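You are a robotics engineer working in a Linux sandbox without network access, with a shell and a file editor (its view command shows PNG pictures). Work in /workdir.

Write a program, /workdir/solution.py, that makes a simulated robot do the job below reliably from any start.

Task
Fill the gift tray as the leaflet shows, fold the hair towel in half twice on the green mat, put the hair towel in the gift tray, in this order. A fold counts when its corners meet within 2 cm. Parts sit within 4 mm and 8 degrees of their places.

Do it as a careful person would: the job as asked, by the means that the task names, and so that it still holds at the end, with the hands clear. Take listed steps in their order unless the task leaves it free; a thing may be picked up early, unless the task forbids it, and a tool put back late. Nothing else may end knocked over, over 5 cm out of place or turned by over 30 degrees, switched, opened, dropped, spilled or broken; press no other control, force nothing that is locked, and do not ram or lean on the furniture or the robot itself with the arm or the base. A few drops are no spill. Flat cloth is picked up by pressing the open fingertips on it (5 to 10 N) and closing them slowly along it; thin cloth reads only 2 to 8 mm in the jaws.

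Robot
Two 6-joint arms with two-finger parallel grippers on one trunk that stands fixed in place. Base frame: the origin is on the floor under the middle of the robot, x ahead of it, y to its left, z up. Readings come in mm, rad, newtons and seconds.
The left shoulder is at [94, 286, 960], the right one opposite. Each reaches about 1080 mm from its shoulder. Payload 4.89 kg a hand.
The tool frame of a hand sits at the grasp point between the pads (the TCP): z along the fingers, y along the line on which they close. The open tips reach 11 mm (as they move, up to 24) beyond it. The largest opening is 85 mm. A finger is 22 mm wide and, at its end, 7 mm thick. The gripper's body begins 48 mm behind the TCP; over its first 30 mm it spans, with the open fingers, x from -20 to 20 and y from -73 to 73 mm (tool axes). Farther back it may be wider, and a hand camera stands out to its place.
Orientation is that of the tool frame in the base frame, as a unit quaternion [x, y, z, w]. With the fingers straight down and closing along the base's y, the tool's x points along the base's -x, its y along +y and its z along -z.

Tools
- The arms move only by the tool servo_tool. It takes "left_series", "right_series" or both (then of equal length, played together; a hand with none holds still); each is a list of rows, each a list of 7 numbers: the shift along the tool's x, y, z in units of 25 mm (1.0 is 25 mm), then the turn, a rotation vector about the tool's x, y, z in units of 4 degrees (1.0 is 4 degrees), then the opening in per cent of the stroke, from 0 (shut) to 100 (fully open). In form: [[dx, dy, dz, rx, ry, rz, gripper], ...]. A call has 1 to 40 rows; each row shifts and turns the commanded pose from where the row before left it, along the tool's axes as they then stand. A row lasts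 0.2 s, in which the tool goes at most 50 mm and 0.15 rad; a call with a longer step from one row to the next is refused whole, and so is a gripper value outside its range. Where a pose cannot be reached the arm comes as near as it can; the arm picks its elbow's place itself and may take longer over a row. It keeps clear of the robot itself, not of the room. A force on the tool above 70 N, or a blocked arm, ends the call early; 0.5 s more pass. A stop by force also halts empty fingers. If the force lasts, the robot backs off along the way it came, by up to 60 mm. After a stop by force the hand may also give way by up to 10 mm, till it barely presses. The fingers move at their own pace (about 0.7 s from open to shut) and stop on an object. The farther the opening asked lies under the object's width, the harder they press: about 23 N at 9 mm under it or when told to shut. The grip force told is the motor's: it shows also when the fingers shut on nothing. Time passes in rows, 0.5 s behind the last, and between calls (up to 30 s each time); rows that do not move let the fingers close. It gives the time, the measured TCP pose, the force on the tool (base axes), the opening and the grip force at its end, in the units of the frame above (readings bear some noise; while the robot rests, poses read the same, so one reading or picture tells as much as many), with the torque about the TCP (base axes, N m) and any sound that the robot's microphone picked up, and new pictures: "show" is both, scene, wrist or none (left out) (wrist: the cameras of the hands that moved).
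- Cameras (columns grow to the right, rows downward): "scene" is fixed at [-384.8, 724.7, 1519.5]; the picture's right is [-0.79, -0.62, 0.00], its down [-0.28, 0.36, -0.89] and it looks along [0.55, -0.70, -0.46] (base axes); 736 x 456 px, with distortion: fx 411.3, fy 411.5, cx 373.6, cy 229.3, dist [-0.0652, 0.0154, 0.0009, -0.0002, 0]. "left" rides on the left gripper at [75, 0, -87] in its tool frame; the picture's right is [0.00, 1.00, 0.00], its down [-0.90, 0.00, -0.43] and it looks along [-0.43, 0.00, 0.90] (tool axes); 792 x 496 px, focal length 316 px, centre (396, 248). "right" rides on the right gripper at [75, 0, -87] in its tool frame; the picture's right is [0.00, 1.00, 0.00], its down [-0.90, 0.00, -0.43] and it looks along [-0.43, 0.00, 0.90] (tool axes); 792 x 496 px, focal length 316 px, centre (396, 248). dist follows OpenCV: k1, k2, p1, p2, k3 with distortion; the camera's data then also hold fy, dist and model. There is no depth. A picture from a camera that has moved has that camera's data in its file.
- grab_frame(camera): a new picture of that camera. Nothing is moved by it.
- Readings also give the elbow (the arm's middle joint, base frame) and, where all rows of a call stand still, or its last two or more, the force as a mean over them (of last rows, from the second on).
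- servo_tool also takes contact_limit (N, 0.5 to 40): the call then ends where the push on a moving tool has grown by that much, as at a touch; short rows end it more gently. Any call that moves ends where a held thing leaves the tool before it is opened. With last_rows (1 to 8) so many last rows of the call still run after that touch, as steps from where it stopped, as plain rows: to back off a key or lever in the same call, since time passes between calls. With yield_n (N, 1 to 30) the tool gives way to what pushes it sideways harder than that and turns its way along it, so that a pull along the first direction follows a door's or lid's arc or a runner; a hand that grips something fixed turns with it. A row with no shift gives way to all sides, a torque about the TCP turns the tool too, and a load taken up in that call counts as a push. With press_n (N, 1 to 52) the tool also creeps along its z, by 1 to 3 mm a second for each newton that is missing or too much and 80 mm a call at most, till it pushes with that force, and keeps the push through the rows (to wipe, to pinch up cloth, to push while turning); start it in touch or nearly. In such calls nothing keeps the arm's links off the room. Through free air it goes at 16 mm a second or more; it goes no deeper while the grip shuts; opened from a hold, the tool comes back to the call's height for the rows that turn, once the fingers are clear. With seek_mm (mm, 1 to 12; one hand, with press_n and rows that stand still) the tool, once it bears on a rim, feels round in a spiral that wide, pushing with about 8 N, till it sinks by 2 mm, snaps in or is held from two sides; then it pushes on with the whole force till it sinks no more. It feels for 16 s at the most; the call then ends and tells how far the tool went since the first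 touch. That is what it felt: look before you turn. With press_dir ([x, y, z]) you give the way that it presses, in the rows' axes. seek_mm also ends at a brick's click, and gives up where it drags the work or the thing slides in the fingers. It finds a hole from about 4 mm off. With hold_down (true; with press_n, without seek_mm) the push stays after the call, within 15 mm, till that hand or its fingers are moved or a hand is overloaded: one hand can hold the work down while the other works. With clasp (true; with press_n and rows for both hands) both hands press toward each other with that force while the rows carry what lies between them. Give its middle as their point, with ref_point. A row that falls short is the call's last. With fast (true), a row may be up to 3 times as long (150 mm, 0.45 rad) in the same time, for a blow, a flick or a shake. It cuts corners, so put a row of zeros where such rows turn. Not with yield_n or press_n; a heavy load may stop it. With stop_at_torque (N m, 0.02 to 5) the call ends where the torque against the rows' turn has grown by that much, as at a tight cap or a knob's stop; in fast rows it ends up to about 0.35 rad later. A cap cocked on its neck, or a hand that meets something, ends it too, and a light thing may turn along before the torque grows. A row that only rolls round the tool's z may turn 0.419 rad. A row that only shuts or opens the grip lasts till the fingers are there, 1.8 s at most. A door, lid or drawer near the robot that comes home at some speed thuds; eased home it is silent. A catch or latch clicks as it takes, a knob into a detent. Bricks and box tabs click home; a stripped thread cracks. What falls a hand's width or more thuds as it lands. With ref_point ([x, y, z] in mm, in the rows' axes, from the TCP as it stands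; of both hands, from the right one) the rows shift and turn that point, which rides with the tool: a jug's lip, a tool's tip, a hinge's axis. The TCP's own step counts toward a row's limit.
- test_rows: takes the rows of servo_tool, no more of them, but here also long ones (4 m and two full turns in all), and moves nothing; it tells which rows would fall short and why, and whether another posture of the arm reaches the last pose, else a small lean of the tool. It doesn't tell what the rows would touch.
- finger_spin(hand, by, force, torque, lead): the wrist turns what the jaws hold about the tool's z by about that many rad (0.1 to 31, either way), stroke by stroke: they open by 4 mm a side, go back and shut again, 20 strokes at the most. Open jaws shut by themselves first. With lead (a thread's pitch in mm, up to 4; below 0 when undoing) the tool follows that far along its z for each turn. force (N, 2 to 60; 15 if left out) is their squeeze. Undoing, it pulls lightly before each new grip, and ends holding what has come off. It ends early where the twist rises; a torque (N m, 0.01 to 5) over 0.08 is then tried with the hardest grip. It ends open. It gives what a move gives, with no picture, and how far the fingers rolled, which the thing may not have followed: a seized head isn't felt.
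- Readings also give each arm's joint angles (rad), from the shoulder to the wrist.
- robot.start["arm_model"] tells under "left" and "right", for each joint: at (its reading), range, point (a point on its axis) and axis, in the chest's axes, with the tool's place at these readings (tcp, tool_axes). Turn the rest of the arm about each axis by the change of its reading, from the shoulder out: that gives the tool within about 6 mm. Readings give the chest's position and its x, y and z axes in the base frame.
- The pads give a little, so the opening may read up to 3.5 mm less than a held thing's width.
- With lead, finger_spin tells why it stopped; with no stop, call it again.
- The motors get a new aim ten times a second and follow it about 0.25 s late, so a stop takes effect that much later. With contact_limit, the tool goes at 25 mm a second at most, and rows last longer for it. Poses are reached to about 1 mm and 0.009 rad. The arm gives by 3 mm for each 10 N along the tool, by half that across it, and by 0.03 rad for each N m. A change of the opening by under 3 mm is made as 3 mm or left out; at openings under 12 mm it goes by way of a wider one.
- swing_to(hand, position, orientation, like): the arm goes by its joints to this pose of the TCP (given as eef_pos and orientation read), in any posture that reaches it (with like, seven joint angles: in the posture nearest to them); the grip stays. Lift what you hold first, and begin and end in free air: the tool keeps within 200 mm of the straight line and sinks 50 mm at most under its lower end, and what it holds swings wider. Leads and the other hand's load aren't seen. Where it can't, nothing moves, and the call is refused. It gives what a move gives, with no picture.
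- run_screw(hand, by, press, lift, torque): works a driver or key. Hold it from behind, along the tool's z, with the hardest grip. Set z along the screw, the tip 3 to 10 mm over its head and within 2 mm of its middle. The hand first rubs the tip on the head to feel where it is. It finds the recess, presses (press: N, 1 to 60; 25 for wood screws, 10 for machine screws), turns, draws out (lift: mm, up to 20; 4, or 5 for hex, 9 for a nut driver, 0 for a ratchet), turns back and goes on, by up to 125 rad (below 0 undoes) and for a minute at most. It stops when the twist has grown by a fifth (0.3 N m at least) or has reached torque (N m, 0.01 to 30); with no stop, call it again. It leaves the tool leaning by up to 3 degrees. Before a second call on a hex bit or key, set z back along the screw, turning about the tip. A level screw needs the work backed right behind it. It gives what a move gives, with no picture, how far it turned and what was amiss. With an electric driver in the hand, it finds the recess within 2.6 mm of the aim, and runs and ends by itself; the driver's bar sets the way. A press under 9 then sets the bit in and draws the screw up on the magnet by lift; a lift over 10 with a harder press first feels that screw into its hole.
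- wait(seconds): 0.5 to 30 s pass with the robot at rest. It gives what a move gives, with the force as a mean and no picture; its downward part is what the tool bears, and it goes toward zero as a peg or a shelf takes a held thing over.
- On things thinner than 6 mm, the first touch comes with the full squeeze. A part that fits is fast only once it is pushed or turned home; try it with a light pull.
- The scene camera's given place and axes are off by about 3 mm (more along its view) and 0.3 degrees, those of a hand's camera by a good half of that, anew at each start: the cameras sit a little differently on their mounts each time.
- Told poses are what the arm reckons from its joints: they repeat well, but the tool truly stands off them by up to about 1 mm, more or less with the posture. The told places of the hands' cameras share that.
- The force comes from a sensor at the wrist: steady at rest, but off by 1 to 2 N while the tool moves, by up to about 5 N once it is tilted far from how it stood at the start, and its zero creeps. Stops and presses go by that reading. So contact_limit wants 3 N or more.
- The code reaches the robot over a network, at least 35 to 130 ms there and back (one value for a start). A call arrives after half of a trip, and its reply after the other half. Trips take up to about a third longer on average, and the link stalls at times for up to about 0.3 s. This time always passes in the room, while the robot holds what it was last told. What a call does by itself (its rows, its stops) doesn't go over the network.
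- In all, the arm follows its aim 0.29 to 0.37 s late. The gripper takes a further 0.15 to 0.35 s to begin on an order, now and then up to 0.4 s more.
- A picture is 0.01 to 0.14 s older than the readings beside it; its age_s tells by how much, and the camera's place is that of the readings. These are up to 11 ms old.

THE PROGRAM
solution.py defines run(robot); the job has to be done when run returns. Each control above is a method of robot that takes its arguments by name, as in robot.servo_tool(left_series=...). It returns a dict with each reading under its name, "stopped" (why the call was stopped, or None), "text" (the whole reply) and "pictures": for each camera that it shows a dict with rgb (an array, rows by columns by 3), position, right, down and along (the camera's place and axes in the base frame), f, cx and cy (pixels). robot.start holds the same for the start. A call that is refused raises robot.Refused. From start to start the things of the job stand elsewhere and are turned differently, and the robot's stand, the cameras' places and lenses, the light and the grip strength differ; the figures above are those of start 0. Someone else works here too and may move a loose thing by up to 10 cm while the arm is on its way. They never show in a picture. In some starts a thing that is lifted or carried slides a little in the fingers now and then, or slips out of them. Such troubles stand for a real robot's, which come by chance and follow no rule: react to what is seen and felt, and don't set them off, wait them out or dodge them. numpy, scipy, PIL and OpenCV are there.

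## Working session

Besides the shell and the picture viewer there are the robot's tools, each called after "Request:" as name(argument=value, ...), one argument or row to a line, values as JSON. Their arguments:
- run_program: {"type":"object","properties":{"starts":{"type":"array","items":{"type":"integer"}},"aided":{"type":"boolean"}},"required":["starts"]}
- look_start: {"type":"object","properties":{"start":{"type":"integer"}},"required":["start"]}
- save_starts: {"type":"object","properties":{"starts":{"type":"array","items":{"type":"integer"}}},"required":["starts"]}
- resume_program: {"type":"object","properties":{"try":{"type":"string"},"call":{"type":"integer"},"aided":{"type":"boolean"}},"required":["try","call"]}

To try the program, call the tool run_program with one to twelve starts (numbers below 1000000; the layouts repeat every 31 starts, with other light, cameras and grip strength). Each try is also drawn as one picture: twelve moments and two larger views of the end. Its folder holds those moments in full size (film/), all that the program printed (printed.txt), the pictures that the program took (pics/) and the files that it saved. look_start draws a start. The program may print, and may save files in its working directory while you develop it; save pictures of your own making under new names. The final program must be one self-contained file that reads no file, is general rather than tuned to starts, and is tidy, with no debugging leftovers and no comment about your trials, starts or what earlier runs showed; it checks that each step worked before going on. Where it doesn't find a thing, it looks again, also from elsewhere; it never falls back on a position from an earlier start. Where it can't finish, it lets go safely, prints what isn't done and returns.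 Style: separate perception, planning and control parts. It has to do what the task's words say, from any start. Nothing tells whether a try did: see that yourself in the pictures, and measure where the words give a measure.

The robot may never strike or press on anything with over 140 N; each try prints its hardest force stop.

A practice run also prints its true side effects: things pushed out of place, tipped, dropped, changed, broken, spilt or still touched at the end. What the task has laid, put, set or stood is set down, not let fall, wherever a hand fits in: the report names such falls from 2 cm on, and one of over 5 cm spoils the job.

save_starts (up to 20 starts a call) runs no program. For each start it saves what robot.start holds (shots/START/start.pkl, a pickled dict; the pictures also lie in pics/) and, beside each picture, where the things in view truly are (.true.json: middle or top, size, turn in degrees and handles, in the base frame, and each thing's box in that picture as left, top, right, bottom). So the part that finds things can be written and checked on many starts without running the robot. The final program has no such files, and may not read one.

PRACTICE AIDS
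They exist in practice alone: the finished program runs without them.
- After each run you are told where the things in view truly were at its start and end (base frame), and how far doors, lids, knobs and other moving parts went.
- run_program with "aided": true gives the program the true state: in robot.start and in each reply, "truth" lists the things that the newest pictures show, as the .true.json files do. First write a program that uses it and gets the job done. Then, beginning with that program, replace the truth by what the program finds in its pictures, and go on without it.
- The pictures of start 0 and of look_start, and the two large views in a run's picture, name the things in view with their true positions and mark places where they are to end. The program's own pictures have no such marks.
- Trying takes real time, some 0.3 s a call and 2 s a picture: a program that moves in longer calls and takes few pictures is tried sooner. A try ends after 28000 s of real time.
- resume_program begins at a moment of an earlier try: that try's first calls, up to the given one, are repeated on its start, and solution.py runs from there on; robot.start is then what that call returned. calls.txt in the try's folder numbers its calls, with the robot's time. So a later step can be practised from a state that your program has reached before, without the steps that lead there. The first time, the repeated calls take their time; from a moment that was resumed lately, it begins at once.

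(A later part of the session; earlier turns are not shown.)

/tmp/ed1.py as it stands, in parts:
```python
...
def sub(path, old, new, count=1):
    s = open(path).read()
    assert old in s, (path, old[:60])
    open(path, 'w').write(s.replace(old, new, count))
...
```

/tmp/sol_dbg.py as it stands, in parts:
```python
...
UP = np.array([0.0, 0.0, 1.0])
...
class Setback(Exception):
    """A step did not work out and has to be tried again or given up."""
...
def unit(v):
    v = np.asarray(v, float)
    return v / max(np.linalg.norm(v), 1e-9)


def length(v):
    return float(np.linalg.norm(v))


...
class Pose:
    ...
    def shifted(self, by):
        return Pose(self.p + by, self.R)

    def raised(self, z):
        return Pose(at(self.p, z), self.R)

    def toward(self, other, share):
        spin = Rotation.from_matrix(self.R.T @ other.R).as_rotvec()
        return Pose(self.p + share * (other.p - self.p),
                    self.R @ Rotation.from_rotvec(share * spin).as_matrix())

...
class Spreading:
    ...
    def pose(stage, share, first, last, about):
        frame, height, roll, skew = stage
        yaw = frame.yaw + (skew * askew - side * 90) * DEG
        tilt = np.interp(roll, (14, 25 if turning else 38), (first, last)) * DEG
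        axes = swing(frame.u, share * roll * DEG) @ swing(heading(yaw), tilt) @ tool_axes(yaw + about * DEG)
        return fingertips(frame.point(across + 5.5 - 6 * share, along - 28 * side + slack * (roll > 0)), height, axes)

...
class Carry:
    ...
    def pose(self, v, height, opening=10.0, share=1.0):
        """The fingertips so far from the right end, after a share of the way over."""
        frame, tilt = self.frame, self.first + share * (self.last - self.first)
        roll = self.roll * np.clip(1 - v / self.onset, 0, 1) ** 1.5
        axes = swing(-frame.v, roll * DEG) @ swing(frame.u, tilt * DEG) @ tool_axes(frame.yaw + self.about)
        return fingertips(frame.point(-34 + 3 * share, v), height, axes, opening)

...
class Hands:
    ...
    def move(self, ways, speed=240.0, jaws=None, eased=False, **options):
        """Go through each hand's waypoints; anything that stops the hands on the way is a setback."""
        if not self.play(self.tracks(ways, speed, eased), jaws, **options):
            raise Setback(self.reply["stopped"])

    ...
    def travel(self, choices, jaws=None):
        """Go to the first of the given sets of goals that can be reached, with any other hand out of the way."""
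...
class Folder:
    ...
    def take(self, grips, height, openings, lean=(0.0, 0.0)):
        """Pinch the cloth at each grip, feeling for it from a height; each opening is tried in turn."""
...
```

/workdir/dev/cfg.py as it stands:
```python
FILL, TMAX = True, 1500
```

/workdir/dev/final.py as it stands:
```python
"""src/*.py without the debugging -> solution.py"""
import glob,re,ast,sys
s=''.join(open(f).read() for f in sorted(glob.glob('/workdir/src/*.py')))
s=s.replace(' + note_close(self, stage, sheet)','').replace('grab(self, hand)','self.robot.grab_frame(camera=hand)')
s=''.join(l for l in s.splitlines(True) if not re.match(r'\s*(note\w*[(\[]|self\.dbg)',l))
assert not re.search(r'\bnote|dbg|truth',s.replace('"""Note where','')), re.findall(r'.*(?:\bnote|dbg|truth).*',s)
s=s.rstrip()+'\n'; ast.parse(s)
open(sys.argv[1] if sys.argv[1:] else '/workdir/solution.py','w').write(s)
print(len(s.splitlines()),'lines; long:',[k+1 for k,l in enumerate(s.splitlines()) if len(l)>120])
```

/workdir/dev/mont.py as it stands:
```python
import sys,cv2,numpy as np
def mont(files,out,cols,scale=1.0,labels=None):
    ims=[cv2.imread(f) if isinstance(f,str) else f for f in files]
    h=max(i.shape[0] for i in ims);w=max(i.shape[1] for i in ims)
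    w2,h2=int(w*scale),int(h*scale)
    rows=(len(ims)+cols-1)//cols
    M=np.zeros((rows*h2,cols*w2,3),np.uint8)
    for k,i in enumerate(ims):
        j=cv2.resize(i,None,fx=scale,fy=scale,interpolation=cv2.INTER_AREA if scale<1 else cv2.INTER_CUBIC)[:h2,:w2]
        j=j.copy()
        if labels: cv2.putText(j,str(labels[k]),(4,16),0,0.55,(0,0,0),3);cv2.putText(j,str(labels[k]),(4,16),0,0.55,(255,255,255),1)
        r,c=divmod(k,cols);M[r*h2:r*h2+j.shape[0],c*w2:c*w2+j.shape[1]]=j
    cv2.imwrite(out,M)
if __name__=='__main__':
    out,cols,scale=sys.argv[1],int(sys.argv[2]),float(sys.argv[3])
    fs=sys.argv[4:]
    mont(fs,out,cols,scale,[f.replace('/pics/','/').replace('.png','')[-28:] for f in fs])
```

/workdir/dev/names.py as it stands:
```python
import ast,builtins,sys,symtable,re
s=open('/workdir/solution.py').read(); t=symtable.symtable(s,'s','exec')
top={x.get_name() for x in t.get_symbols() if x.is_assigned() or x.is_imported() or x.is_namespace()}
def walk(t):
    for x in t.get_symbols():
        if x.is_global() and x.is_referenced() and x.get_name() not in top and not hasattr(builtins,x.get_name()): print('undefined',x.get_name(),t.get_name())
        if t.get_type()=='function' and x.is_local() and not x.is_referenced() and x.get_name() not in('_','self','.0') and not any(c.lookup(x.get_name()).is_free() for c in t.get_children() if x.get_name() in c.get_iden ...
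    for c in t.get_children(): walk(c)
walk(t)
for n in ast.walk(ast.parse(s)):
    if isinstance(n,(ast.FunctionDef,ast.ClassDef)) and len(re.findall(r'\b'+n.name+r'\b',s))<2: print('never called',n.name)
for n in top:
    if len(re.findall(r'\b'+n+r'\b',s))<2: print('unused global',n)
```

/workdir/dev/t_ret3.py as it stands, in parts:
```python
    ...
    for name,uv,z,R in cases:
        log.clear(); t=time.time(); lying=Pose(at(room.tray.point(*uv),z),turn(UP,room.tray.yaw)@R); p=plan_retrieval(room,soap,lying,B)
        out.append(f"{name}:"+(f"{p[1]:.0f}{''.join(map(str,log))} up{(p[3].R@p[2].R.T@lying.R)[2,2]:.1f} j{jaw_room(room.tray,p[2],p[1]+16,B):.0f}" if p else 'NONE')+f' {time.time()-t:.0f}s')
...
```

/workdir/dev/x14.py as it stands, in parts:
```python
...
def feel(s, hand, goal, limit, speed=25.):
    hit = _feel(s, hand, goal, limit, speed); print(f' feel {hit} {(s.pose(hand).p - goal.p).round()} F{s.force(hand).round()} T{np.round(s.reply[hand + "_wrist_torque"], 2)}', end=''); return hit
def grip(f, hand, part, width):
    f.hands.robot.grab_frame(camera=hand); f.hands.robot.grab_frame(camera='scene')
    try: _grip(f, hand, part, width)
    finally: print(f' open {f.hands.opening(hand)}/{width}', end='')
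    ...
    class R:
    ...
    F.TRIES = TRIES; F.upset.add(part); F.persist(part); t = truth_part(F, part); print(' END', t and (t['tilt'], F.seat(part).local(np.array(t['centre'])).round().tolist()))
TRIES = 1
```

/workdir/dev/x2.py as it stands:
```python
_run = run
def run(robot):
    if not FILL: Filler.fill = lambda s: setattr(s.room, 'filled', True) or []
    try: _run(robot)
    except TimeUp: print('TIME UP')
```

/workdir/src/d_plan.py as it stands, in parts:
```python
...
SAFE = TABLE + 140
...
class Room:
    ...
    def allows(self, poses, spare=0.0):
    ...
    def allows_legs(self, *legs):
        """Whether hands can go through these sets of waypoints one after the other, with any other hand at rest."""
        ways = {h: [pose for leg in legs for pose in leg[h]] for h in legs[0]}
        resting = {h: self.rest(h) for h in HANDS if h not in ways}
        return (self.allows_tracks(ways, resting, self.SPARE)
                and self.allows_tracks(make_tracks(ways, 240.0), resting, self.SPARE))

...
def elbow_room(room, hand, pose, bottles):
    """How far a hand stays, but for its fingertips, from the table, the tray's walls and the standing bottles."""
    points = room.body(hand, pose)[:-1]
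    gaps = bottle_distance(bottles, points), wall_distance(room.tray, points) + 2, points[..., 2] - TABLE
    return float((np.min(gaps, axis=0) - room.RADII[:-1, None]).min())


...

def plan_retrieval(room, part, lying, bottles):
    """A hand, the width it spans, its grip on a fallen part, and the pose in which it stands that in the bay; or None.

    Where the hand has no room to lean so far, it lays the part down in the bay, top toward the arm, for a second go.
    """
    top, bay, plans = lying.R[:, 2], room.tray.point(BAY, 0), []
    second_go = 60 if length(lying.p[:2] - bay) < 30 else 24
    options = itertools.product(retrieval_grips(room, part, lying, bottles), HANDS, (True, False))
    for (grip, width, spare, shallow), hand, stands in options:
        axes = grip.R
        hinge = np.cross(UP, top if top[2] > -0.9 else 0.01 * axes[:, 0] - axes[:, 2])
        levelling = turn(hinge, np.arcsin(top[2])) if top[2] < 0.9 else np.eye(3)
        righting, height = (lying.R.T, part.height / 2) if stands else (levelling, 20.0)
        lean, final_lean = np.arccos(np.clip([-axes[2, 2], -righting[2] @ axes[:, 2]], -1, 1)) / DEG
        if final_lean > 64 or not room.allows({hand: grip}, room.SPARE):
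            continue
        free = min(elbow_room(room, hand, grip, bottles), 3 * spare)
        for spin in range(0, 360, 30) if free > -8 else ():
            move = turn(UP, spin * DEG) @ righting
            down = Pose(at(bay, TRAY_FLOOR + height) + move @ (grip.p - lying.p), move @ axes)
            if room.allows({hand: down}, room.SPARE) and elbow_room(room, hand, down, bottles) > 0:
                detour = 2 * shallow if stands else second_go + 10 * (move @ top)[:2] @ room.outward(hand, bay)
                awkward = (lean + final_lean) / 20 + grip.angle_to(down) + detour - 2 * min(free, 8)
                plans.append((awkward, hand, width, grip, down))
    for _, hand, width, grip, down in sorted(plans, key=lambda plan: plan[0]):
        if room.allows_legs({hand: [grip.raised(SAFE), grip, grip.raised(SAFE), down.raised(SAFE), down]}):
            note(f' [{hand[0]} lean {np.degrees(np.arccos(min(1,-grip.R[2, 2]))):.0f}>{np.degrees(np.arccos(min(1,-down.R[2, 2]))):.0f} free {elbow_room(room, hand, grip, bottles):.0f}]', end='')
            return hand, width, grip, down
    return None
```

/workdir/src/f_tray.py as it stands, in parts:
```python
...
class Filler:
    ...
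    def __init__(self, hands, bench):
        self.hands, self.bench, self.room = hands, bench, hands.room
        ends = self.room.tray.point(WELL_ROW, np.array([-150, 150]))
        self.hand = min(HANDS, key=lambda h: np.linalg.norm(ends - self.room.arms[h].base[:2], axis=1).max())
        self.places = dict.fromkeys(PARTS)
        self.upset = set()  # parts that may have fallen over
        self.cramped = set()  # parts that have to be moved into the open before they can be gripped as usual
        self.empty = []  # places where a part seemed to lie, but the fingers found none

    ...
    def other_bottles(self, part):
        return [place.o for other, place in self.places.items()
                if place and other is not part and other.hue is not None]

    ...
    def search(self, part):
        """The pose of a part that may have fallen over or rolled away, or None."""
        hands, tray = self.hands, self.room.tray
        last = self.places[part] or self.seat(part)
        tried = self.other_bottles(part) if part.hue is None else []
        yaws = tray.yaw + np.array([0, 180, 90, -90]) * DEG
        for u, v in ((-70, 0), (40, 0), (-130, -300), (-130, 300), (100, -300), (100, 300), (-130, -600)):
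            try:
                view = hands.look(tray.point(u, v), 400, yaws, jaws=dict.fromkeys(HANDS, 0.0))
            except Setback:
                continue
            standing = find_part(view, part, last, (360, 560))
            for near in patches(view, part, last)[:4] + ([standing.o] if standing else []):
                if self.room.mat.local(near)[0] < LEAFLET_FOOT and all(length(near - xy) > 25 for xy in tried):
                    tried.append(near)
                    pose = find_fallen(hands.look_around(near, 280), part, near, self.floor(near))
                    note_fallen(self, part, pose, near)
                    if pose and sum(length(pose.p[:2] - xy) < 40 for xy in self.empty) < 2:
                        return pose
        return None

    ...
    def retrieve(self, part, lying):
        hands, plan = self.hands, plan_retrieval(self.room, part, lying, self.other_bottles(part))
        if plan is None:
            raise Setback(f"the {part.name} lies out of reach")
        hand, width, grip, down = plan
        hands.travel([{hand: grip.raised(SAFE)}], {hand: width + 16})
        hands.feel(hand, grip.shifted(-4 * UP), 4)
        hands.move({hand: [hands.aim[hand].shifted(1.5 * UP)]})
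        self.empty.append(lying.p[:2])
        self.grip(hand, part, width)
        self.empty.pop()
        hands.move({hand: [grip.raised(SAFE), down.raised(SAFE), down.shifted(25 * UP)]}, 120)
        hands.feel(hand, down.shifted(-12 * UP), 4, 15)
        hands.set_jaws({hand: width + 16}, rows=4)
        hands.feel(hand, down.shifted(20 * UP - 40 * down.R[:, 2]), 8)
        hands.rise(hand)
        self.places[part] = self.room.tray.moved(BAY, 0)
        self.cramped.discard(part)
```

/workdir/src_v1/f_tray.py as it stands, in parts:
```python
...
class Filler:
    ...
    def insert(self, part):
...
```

```bash
cd /workdir && rm -f view/a.png; ls runs/068_start1110/pics runs/069_start1110/pics | grep png | tr '\n' ' '; python3 - <<'E'
import glob,sys; sys.path.insert(0,'dev')
from mont import mont
import cv2
ims=[]
for r in ('068','069'):
    sc=sorted(glob.glob(f'runs/{r}_start1110/pics/*scene.png'))[-1]; lf=sorted(glob.glob(f'runs/{r}_start1110/pics/*left.png'))[-1]
    ims+=[cv2.imread(lf), cv2.resize(cv2.imread(sc)[120:300,180:468],None,fx=2.75,fy=2.75,interpolation=cv2.INTER_CUBIC)]
mont(ims,'view/a.png',2,0.9)
E
```

```text
028_left.png 032_left.png 034_left.png 037_left.png 039_left.png 041_left.png 047_left.png 048_scene.png 133_left.png 136_left.png 139_left.png 141_left.png 143_left.png 145_left.png 150_left.png 151_scene.png 
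```

View /workdir/view/a.png

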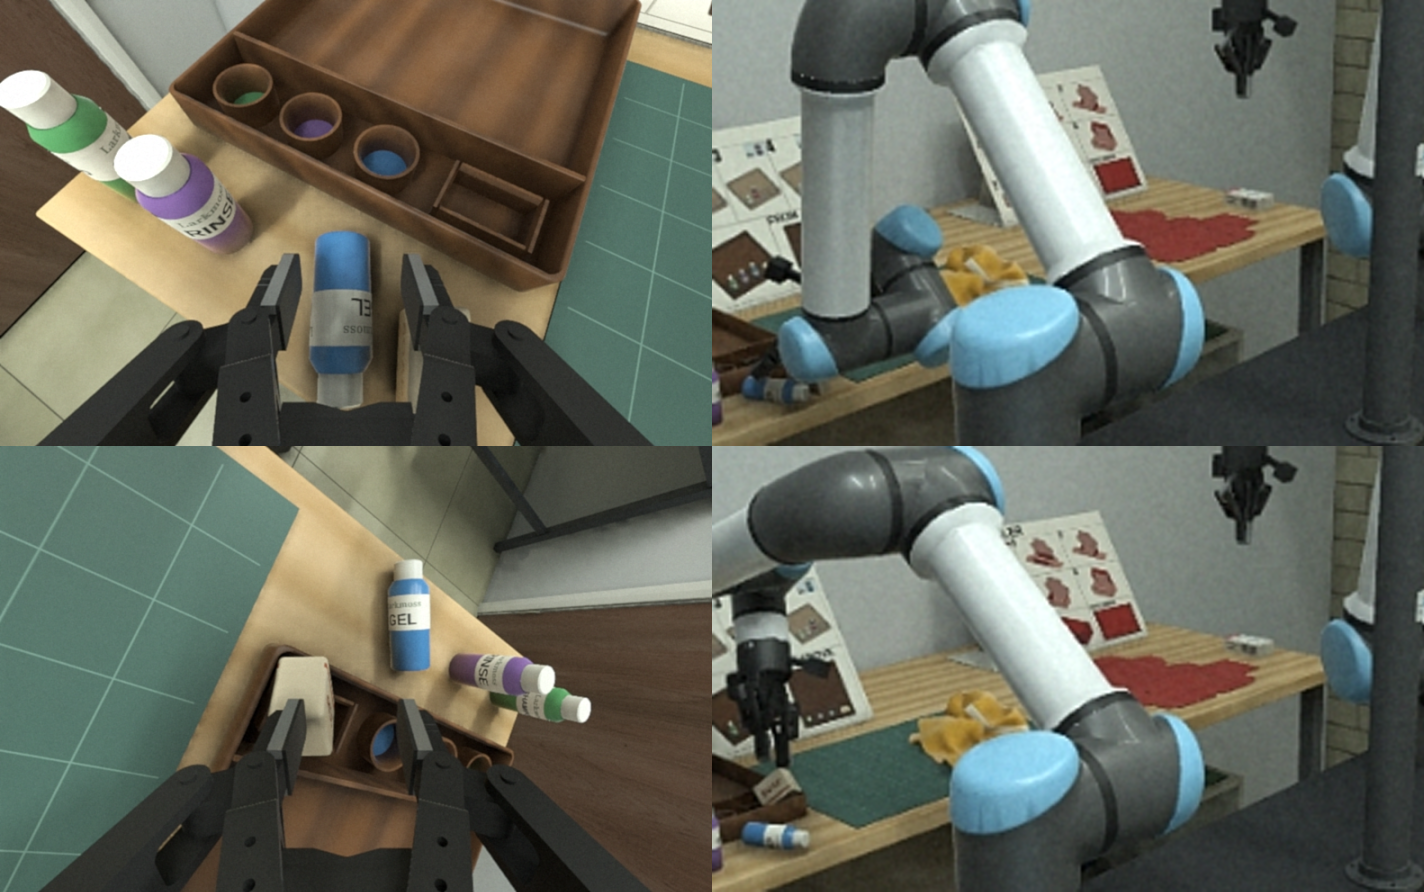

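```bash
cd /workdir && cat > /tmp/e3.py <<'E'
exec(open('/tmp/ed5.py').read().split("P='src/b_see")[0])
P='src/d_plan.py'
sub(P,'''def plan_retrieval(room, part, lying, bottles):
    """A hand, the width it spans, its grip on a fallen part, and the pose in which it stands that in the bay; or None.

    Where the hand has no room to lean so far, it lays the part down in the bay, top toward the arm, for a second go.
    """''','''def drawn_off(grip):
    """A pose well above a grip, from which the fingers come down on either side of what they are to take."""
    across = grip.R[:, 1]
    return grip.shifted(60 * unit(UP - across[2] * across))


def plan_retrieval(room, part, lying, bottles, failed):
    """A hand, the width it spans, its grip on a fallen part, and the pose in which it stands that in the bay; or None.

    Where the hand has no room to lean so far, it lays the part down in the bay, top toward the arm, for a second go.
    Grips like those that have failed come last.
    """''')
sub(P,"if room.allows({hand: down}, room.SPARE) and elbow_room","if room.allows({hand: down.shifted(-10 * UP)}, room.SPARE) and elbow_room")
sub(P,"""        free = min(elbow_room(room, hand, grip, bottles), 3 * spare)
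""","""        free = min(elbow_room(room, hand, grip, bottles), 3 * spare)
        repeats = sum(length(grip.p - other.p) < 30 and axes[:, 2] @ other.R[:, 2] > 0.88
                      and abs(axes[:, 1] @ other.R[:, 1]) > 0.88 for other in failed)
""")
sub(P,"plans.append((awkward, hand,","plans.append((awkward + 60 * repeats, hand,")
sub(P,"""        if room.allows_legs({hand: [grip.raised(SAFE), grip, grip.raised(SAFE), down.raised(SAFE), down]}):""","""        above = drawn_off(grip).raised(SAFE)
        if room.allows_legs({hand: [above, drawn_off(grip), grip, grip.raised(SAFE), down.raised(SAFE), down]}):""")
P='src/f_tray.py'
sub(P,"        self.empty = []  # places where a part seemed to lie, but the fingers found none","        self.failed = []  # grips on fallen parts that came up empty")
sub(P,"sum(length(pose.p[:2] - xy) < 40 for xy in self.empty) < 2","sum(length(pose.p - grip.p) < 40 for grip in self.failed) < 4")
sub(P,"""        hands, plan = self.hands, plan_retrieval(self.room, part, lying, self.other_bottles(part))
""","""        hands, plan = self.hands, plan_retrieval(self.room, part, lying, self.other_bottles(part), self.failed)
""")
sub(P,"""        hands.travel([{hand: grip.raised(SAFE)}], {hand: width + 16})
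        hands.feel(hand, grip.shifted(-4 * UP), 4)
        hands.move({hand: [hands.aim[hand].shifted(1.5 * UP)]})
        self.empty.append(lying.p[:2])
        self.grip(hand, part, width)
        self.empty.pop()
""","""        above = drawn_off(grip)
        hands.travel([{hand: above.raised(SAFE)}], {hand: width + 16})
        self.failed.append(grip)
        if not hands.feel(hand, above, 4):
            hands.feel(hand, above.toward(grip, 1.06), 4)
        hands.move({hand: [hands.aim[hand].shifted(1.5 * UP)]})
        if length(hands.aim[hand].p - grip.p) > 18:
            raise Setback(f"the fingers met something above the {part.name}")
        self.grip(hand, part, width)
        self.failed.pop()
""")
E
python3 /tmp/e3.py; sed -i 's/plan_retrieval(room,soap,lying,B)/plan_retrieval(room,soap,lying,B,[])/' dev/t_ret3.py; sed -i 's/^TRIES = 1/TRIES = 4/; /^def grip/,/^Hands.feel/{/grab_frame/d}' dev/x14.py; bash dev/b.sh dev/cfg.py dev/x14.py; python3 dev/t_ret3.py 2>&1 | head -2 | cut -c1-520; grep -c . /tmp/dry24.txt; grep -c "<<" /tmp/dry24.txt
```

```text
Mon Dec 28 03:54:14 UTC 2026
0 flat by gel:40[llean0>0free10] up0.0 j4 0s | lean17:50[llean18>1free5] up1.0 j1 1s | lean43:50[llean31>14free11] up1.0 j6 0s | lean44:50[llean36>8free10] up1.0 j4 0s | flat outside:50[llean0>0free22] up0.0 j14 0s | end outside:28[llean30>60free20] up1.0 j5 0s | bay flat:50[llean60>30free21] up1.0 j55 0s | bay flat2:40[llean0>0free53] up0.0 j58 0s | bay upside:28[llean60>30free26] up-0.0 j66 0s | pocket upside:50[llean42>48free10] up-0.0 j3 0s
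7 flat by gel:40[llean0>0free10] up0.0 j4 0s | lean17:50[llean18>1free5] up1.0 j1 1s | lean43:28[llean42>1free14] up1.0 j9 0s | lean44:50[llean42>2free13] up1.0 j4 0s | flat outside:50[llean0>0free22] up0.0 j14 0s | end outside:28[llean30>60free20] up1.0 j5 0s | bay flat:50[llean30>60free20] up1.0 j55 0s | bay flat2:50[llean0>0free53] up-0.0 j72 0s | bay upside:28[llean60>30free26] up-0.0 j66 0s | pocket upside:50[llean42>48free10] up-0.0 j3 0s
13
0
```

Request:
resume_program(
  try="067_start1110",
  call=107,
  aided=true,
)

```text
start 1110: the program ran to its end; ended at 261 s after 46 calls; force stops 0; side effects: none; picture: runs/070_start1110/film.png
truly, at the start (base frame, mm): mini shampoo middle [641.0, 507.0, 782.0], turned -40.0 degrees; mini conditioner middle [641.0, 434.0, 782.0], turned -93.0 degrees; mini shower gel middle [651.0, 379.0, 782.0], turned -33.0 degrees; wrapped soap middle [636.0, 291.0, 760.0], turned -66.0 degrees; hair towel middle [775.0, -118.0, 765.0], its own corners [[764.0, -132.0, 745.0], [882.0, -218.0, 748.0], [867.0, -56.0, 745.0], [660.0, 16.0, 745.0]], 32% lying open; green mat top [775.0, -5.0, 742.0], turned -90.0 degrees; gift tray top [864.0, 385.0, 745.0], turned 180.0 degrees
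truly, at the end (base frame, mm): mini shampoo middle [641.0, 507.0, 782.0], turned -40.0 degrees; mini conditioner middle [641.0, 434.0, 782.0], turned -93.0 degrees; mini shower gel middle [633.0, 342.0, 756.0], turned -60.0 degrees; wrapped soap middle [730.0, 294.0, 765.0], turned -1.0 degrees; hair towel middle [775.0, -118.0, 765.0], its own corners [[764.0, -132.0, 745.0], [882.0, -218.0, 748.0], [867.0, -56.0, 745.0], [660.0, 16.0, 745.0]], 32% lying open; green mat top [775.0, -5.0, 742.0], turned -90.0 degrees; gift tray top [863.0, 384.0, 745.0], turned 180.0 degrees; gift tray middle [829.0, 384.0, 757.0], turned 180.0 degrees; gift leaflet middle [1094.0, 135.0, 873.0], turned -89.0 degrees; red mailer left front ear middle [656.0, -478.0, 741.0], turned to -0.0 degrees (shut 90.0, open 0.0); red mailer front wall middle [655.0, -585.0, 741.0], turned to 0.0 degrees (shut 90.0, open 0.0); red mailer left inner wall middle [733.0, -411.0, 741.0], turned to -0.0 degrees (shut 90.0, open 0.0); red mailer middle [733.0, -585.0, 741.0], turned -90.0 degrees; red mailer right front ear middle [656.0, -693.0, 741.0], turned to -0.0 degrees (shut 90.0, open 0.0)
truly, parts that move: red mailer left front ear turns from 90 (shut) to 0 (open) degrees: -0 at the start, -0 to -0 on the way, -0 at the end; red mailer front wall turns from 90 (shut) to 0 (open) degrees: 0 at the start, 0 to 0 on the way, 0 at the end; red mailer left outer wall turns from 90 (shut) to 0 (open) degrees: -0 at the start, -0 to -0 on the way, -0 at the end; red mailer left inner wall turns from 90 (shut) to 0 (open) degrees: -0 at the start, -0 to -0 on the way, -0 at the end; red mailer right front ear turns from 90 (shut) to 0 (open) degrees: -0 at the start, -0 to -0 on the way, -0 at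 the end
 STOCK sham 8 52 [-108.0, -101.0] near 9 ([5, -4, -1], 51)
 [l lean 29>33 free 24] feel False [ 0.  0. -0.] F[-2. -2.  1.] T[ 0.14 -0.27 -0.16] feel True [ 4. -6. 15.] F[-2. -1.  1.] T[ 0.16 -0.25 -0.16] open 27.9/28.0 feel True [ 0. -0. 28.] F[-1. -0.  1.] T[ 0.06 -0.06 -0.02] feel False [-0.  1. -0.] F[-0. -1.  0.] T[0.1  0.   0.01] 0 [42.0, 15.0] near 12 ([4, -5, -2], 0)
 feel False [-0.  0.  0.] F[-1. -1.  1.] T[ 0.12 -0.12  0.  ] open 27.9/28.0 feel True [ 0.  0. 17.] F[-0. -0.  0.] T[ 0.04 -0.14 -0.01] feel True [-1. -0.  2.] F[-0.  0.  2.] T[ 0.01 -0.16  0.02] soap [-3.4, -2.1] END (0, [-1.0, 3.0])
```

Request:
resume_program(
  try="067_start1110",
  call=22,
  aided=true,
)

```text
start 1110: the program ran to its end; ended at 180 s after 95 calls; force stops 0; side effects: none; picture: runs/071_start1110/film.png
truly, at the start (base frame, mm): mini shampoo middle [641.0, 507.0, 782.0], turned -40.0 degrees; mini conditioner middle [641.0, 434.0, 782.0], turned -93.0 degrees; mini shower gel middle [651.0, 379.0, 782.0], turned -33.0 degrees; wrapped soap middle [636.0, 291.0, 760.0], turned -66.0 degrees; hair towel middle [775.0, -118.0, 765.0], its own corners [[764.0, -132.0, 745.0], [882.0, -218.0, 748.0], [867.0, -56.0, 745.0], [660.0, 16.0, 745.0]], 32% lying open; green mat top [775.0, -5.0, 742.0], turned -90.0 degrees; gift tray top [864.0, 385.0, 745.0], turned 180.0 degrees
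truly, at the end (base frame, mm): mini shampoo middle [641.0, 507.0, 782.0], turned -40.0 degrees; mini conditioner middle [641.0, 434.0, 782.0], turned -93.0 degrees; mini shower gel middle [731.0, 367.0, 787.0], turned 31.0 degrees; wrapped soap middle [639.0, 282.0, 760.0], turned -78.0 degrees; hair towel middle [775.0, -118.0, 765.0], its own corners [[764.0, -132.0, 745.0], [882.0, -218.0, 748.0], [867.0, -56.0, 745.0], [660.0, 16.0, 745.0]], 32% lying open; green mat top [775.0, -5.0, 742.0], turned -90.0 degrees; gift tray top [864.0, 385.0, 745.0], turned 180.0 degrees; gift tray middle [830.0, 385.0, 757.0], turned 180.0 degrees; red mailer left front ear middle [656.0, -478.0, 741.0], turned to -0.0 degrees (shut 90.0, open 0.0); gift leaflet middle [1094.0, 135.0, 873.0], turned -89.0 degrees; red mailer front wall middle [655.0, -585.0, 741.0], turned to 0.0 degrees (shut 90.0, open 0.0); red mailer left outer wall middle [733.0, -470.0, 741.0], turned to -0.0 degrees (shut 90.0, open 0.0); red mailer left inner wall middle [733.0, -411.0, 741.0], turned to -0.0 degrees (shut 90.0, open 0.0); red mailer middle [733.0, -585.0, 741.0], turned -90.0 degrees; red mailer right front ear middle [656.0, -693.0, 741.0], turned to -0.0 degrees (shut 90.0, open 0.0)
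truly, parts that move: red mailer left front ear turns from 90 (shut) to 0 (open) degrees: -0 at the start, -0 to -0 on the way, -0 at the end; red mailer front wall turns from 90 (shut) to 0 (open) degrees: 0 at the start, 0 to 0 on the way, 0 at the end; red mailer left outer wall turns from 90 (shut) to 0 (open) degrees: -0 at the start, -0 to -0 on the way, -0 at the end; red mailer left inner wall turns from 90 (shut) to 0 (open) degrees: -0 at the start, -0 to -0 on the way, -0 at the end; red mailer right front ear turns from 90 (shut) to 0 (open) degrees: -0 at the start, -0 to -0 on the way, -0 at the end
 STOCK sham 8 90 [-202.0, -39.0] near 28 ([3, -4, 1], 88)
 [l lean 54>34 free 26] feel False [ 0. -0. -1.] F[0. 0. 1.] T[ 0.03  0.08 -0.03] feel True [ 1.  0. 32.] F[ 0. -0.  1.] T[0.07 0.05 0.04]Trying again: the fingers met something above the shower gel
 STOCK sham 9 90 [-202.0, -38.0] near 28 ([3, -4, 0], 95)
 [l lean 0>5 free 29] feel False [ 0. -1.  1.] F[-0. -1.  1.] T[ 0.12 -0.07  0.01] feel True [-0. -0. 40.] F[-1.  0.  3.] T[-0.01 -0.03 -0.01]Trying again: the fingers met something above the shower gel
 STOCK sham 8 90 [-202.0, -39.0] near 29 ([4, -4, 0], 95)
 [l lean 30>35 free 12] feel False [-1. -0. -1.] F[-1. -1.  1.] T[ 0.1  -0.17 -0.02] feel True [-0. -0. 34.] F[-1. -1.  1.] T[ 0.04 -0.1  -0.02]Trying again: the fingers met something above the shower gel
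 STOCK sham 8 90 [-202.0, -39.0] near 28 ([3, -4, 1], 92)
 [l lean 30>62 free 47] feel False [-1. -0. -0.] F[-0.  0.  1.] T[ 0.02  0.   -0.01] feel True [-0. -0.  4.] F[-0. -0.  1.] T[0.05 0.   0.02] open 31.5/32.0 feel True [ 1. -0. 12.] F[-0.  1. -1.] T[-0.22 -0.06  0.03] feel False [-1.  0.  0.] F[-1.  1. -2.] T[-0.25 -0.07  0.02] 0 [34.0, -4.0] near 4 ([3, -4, 0], 0)
 feel False [-1. -0.  0.] F[-1. -1.  1.] T[ 0.11 -0.12  0.  ] open 31.5/32.0 feel True [ 0. -0.  2.] F[-0. -0.  1.] T[ 0.06 -0.09  0.01] show [-2.6, -0.2] END (0, [0.0, 5.0])
```

```bash
cd /workdir && rm -rf src_v8 && cp -r src src_v8 && bash dev/b.sh dev/cfg.py dev/x2.py >/dev/null 2>&1; timeout 250 python3 dev/dry.py 0 17 2>&1 | tail -15; python3 dev/final.py; python3 dev/names.py | tail -20; cp solution.py final_v8.py; wc solution.py
```

```text
0 [ 775. -155.] 0 [18.  0.] o-10,32/14,20 nip o+114,20/0,20 o-10,32/0,20 o+114,20/0,20 F1[28.-26.]43.9 f2 [r,0,0,0,0,130] pulled40 towl0,0,35,1.1 spine l fetch fetchl[-13,-180]0s fetch fetchr[0,190]0s 6s
17 [855.  75.] 90 [16. 62.] slide l [-146.   22.] 0 o+10,20/0,20 nip o-114,32/0,32 o-126,32/0,32 o+126,20/14,20 F1[81.31.]135.9 f2 [l,0,0,28,0,130] pulled46 towr0,0,35,1.1 spine r fetch fetchl[0,-190]0s fetch fetchl[0,-190]0s 19s
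2095 lines; long: []
unused axes plan_sweep
unused rows set_jaws
unused rest set_jaws
unused target look
unused height look
unused yaws look
unused hands look
unused lead look
unused height look_around
unused lean pinch
unused height survey
unused tilt survey
unused part other_bottles
unused attempt look_at_seat
unused height set_down
unused height take
unused half ways
unused part ways
unused pulled fold_crosswise
unused end stow
  2095  13127 106047 solution.py
```

```bash
cd /workdir && grep -n -i -E "debug|TMAX|truth|imwrite|open\(|pickle|run 0|start [0-9]" solution.py | head; python3 -c "import ast;ast.parse(open('solution.py').read())" && echo ok
```

```text
ok
```

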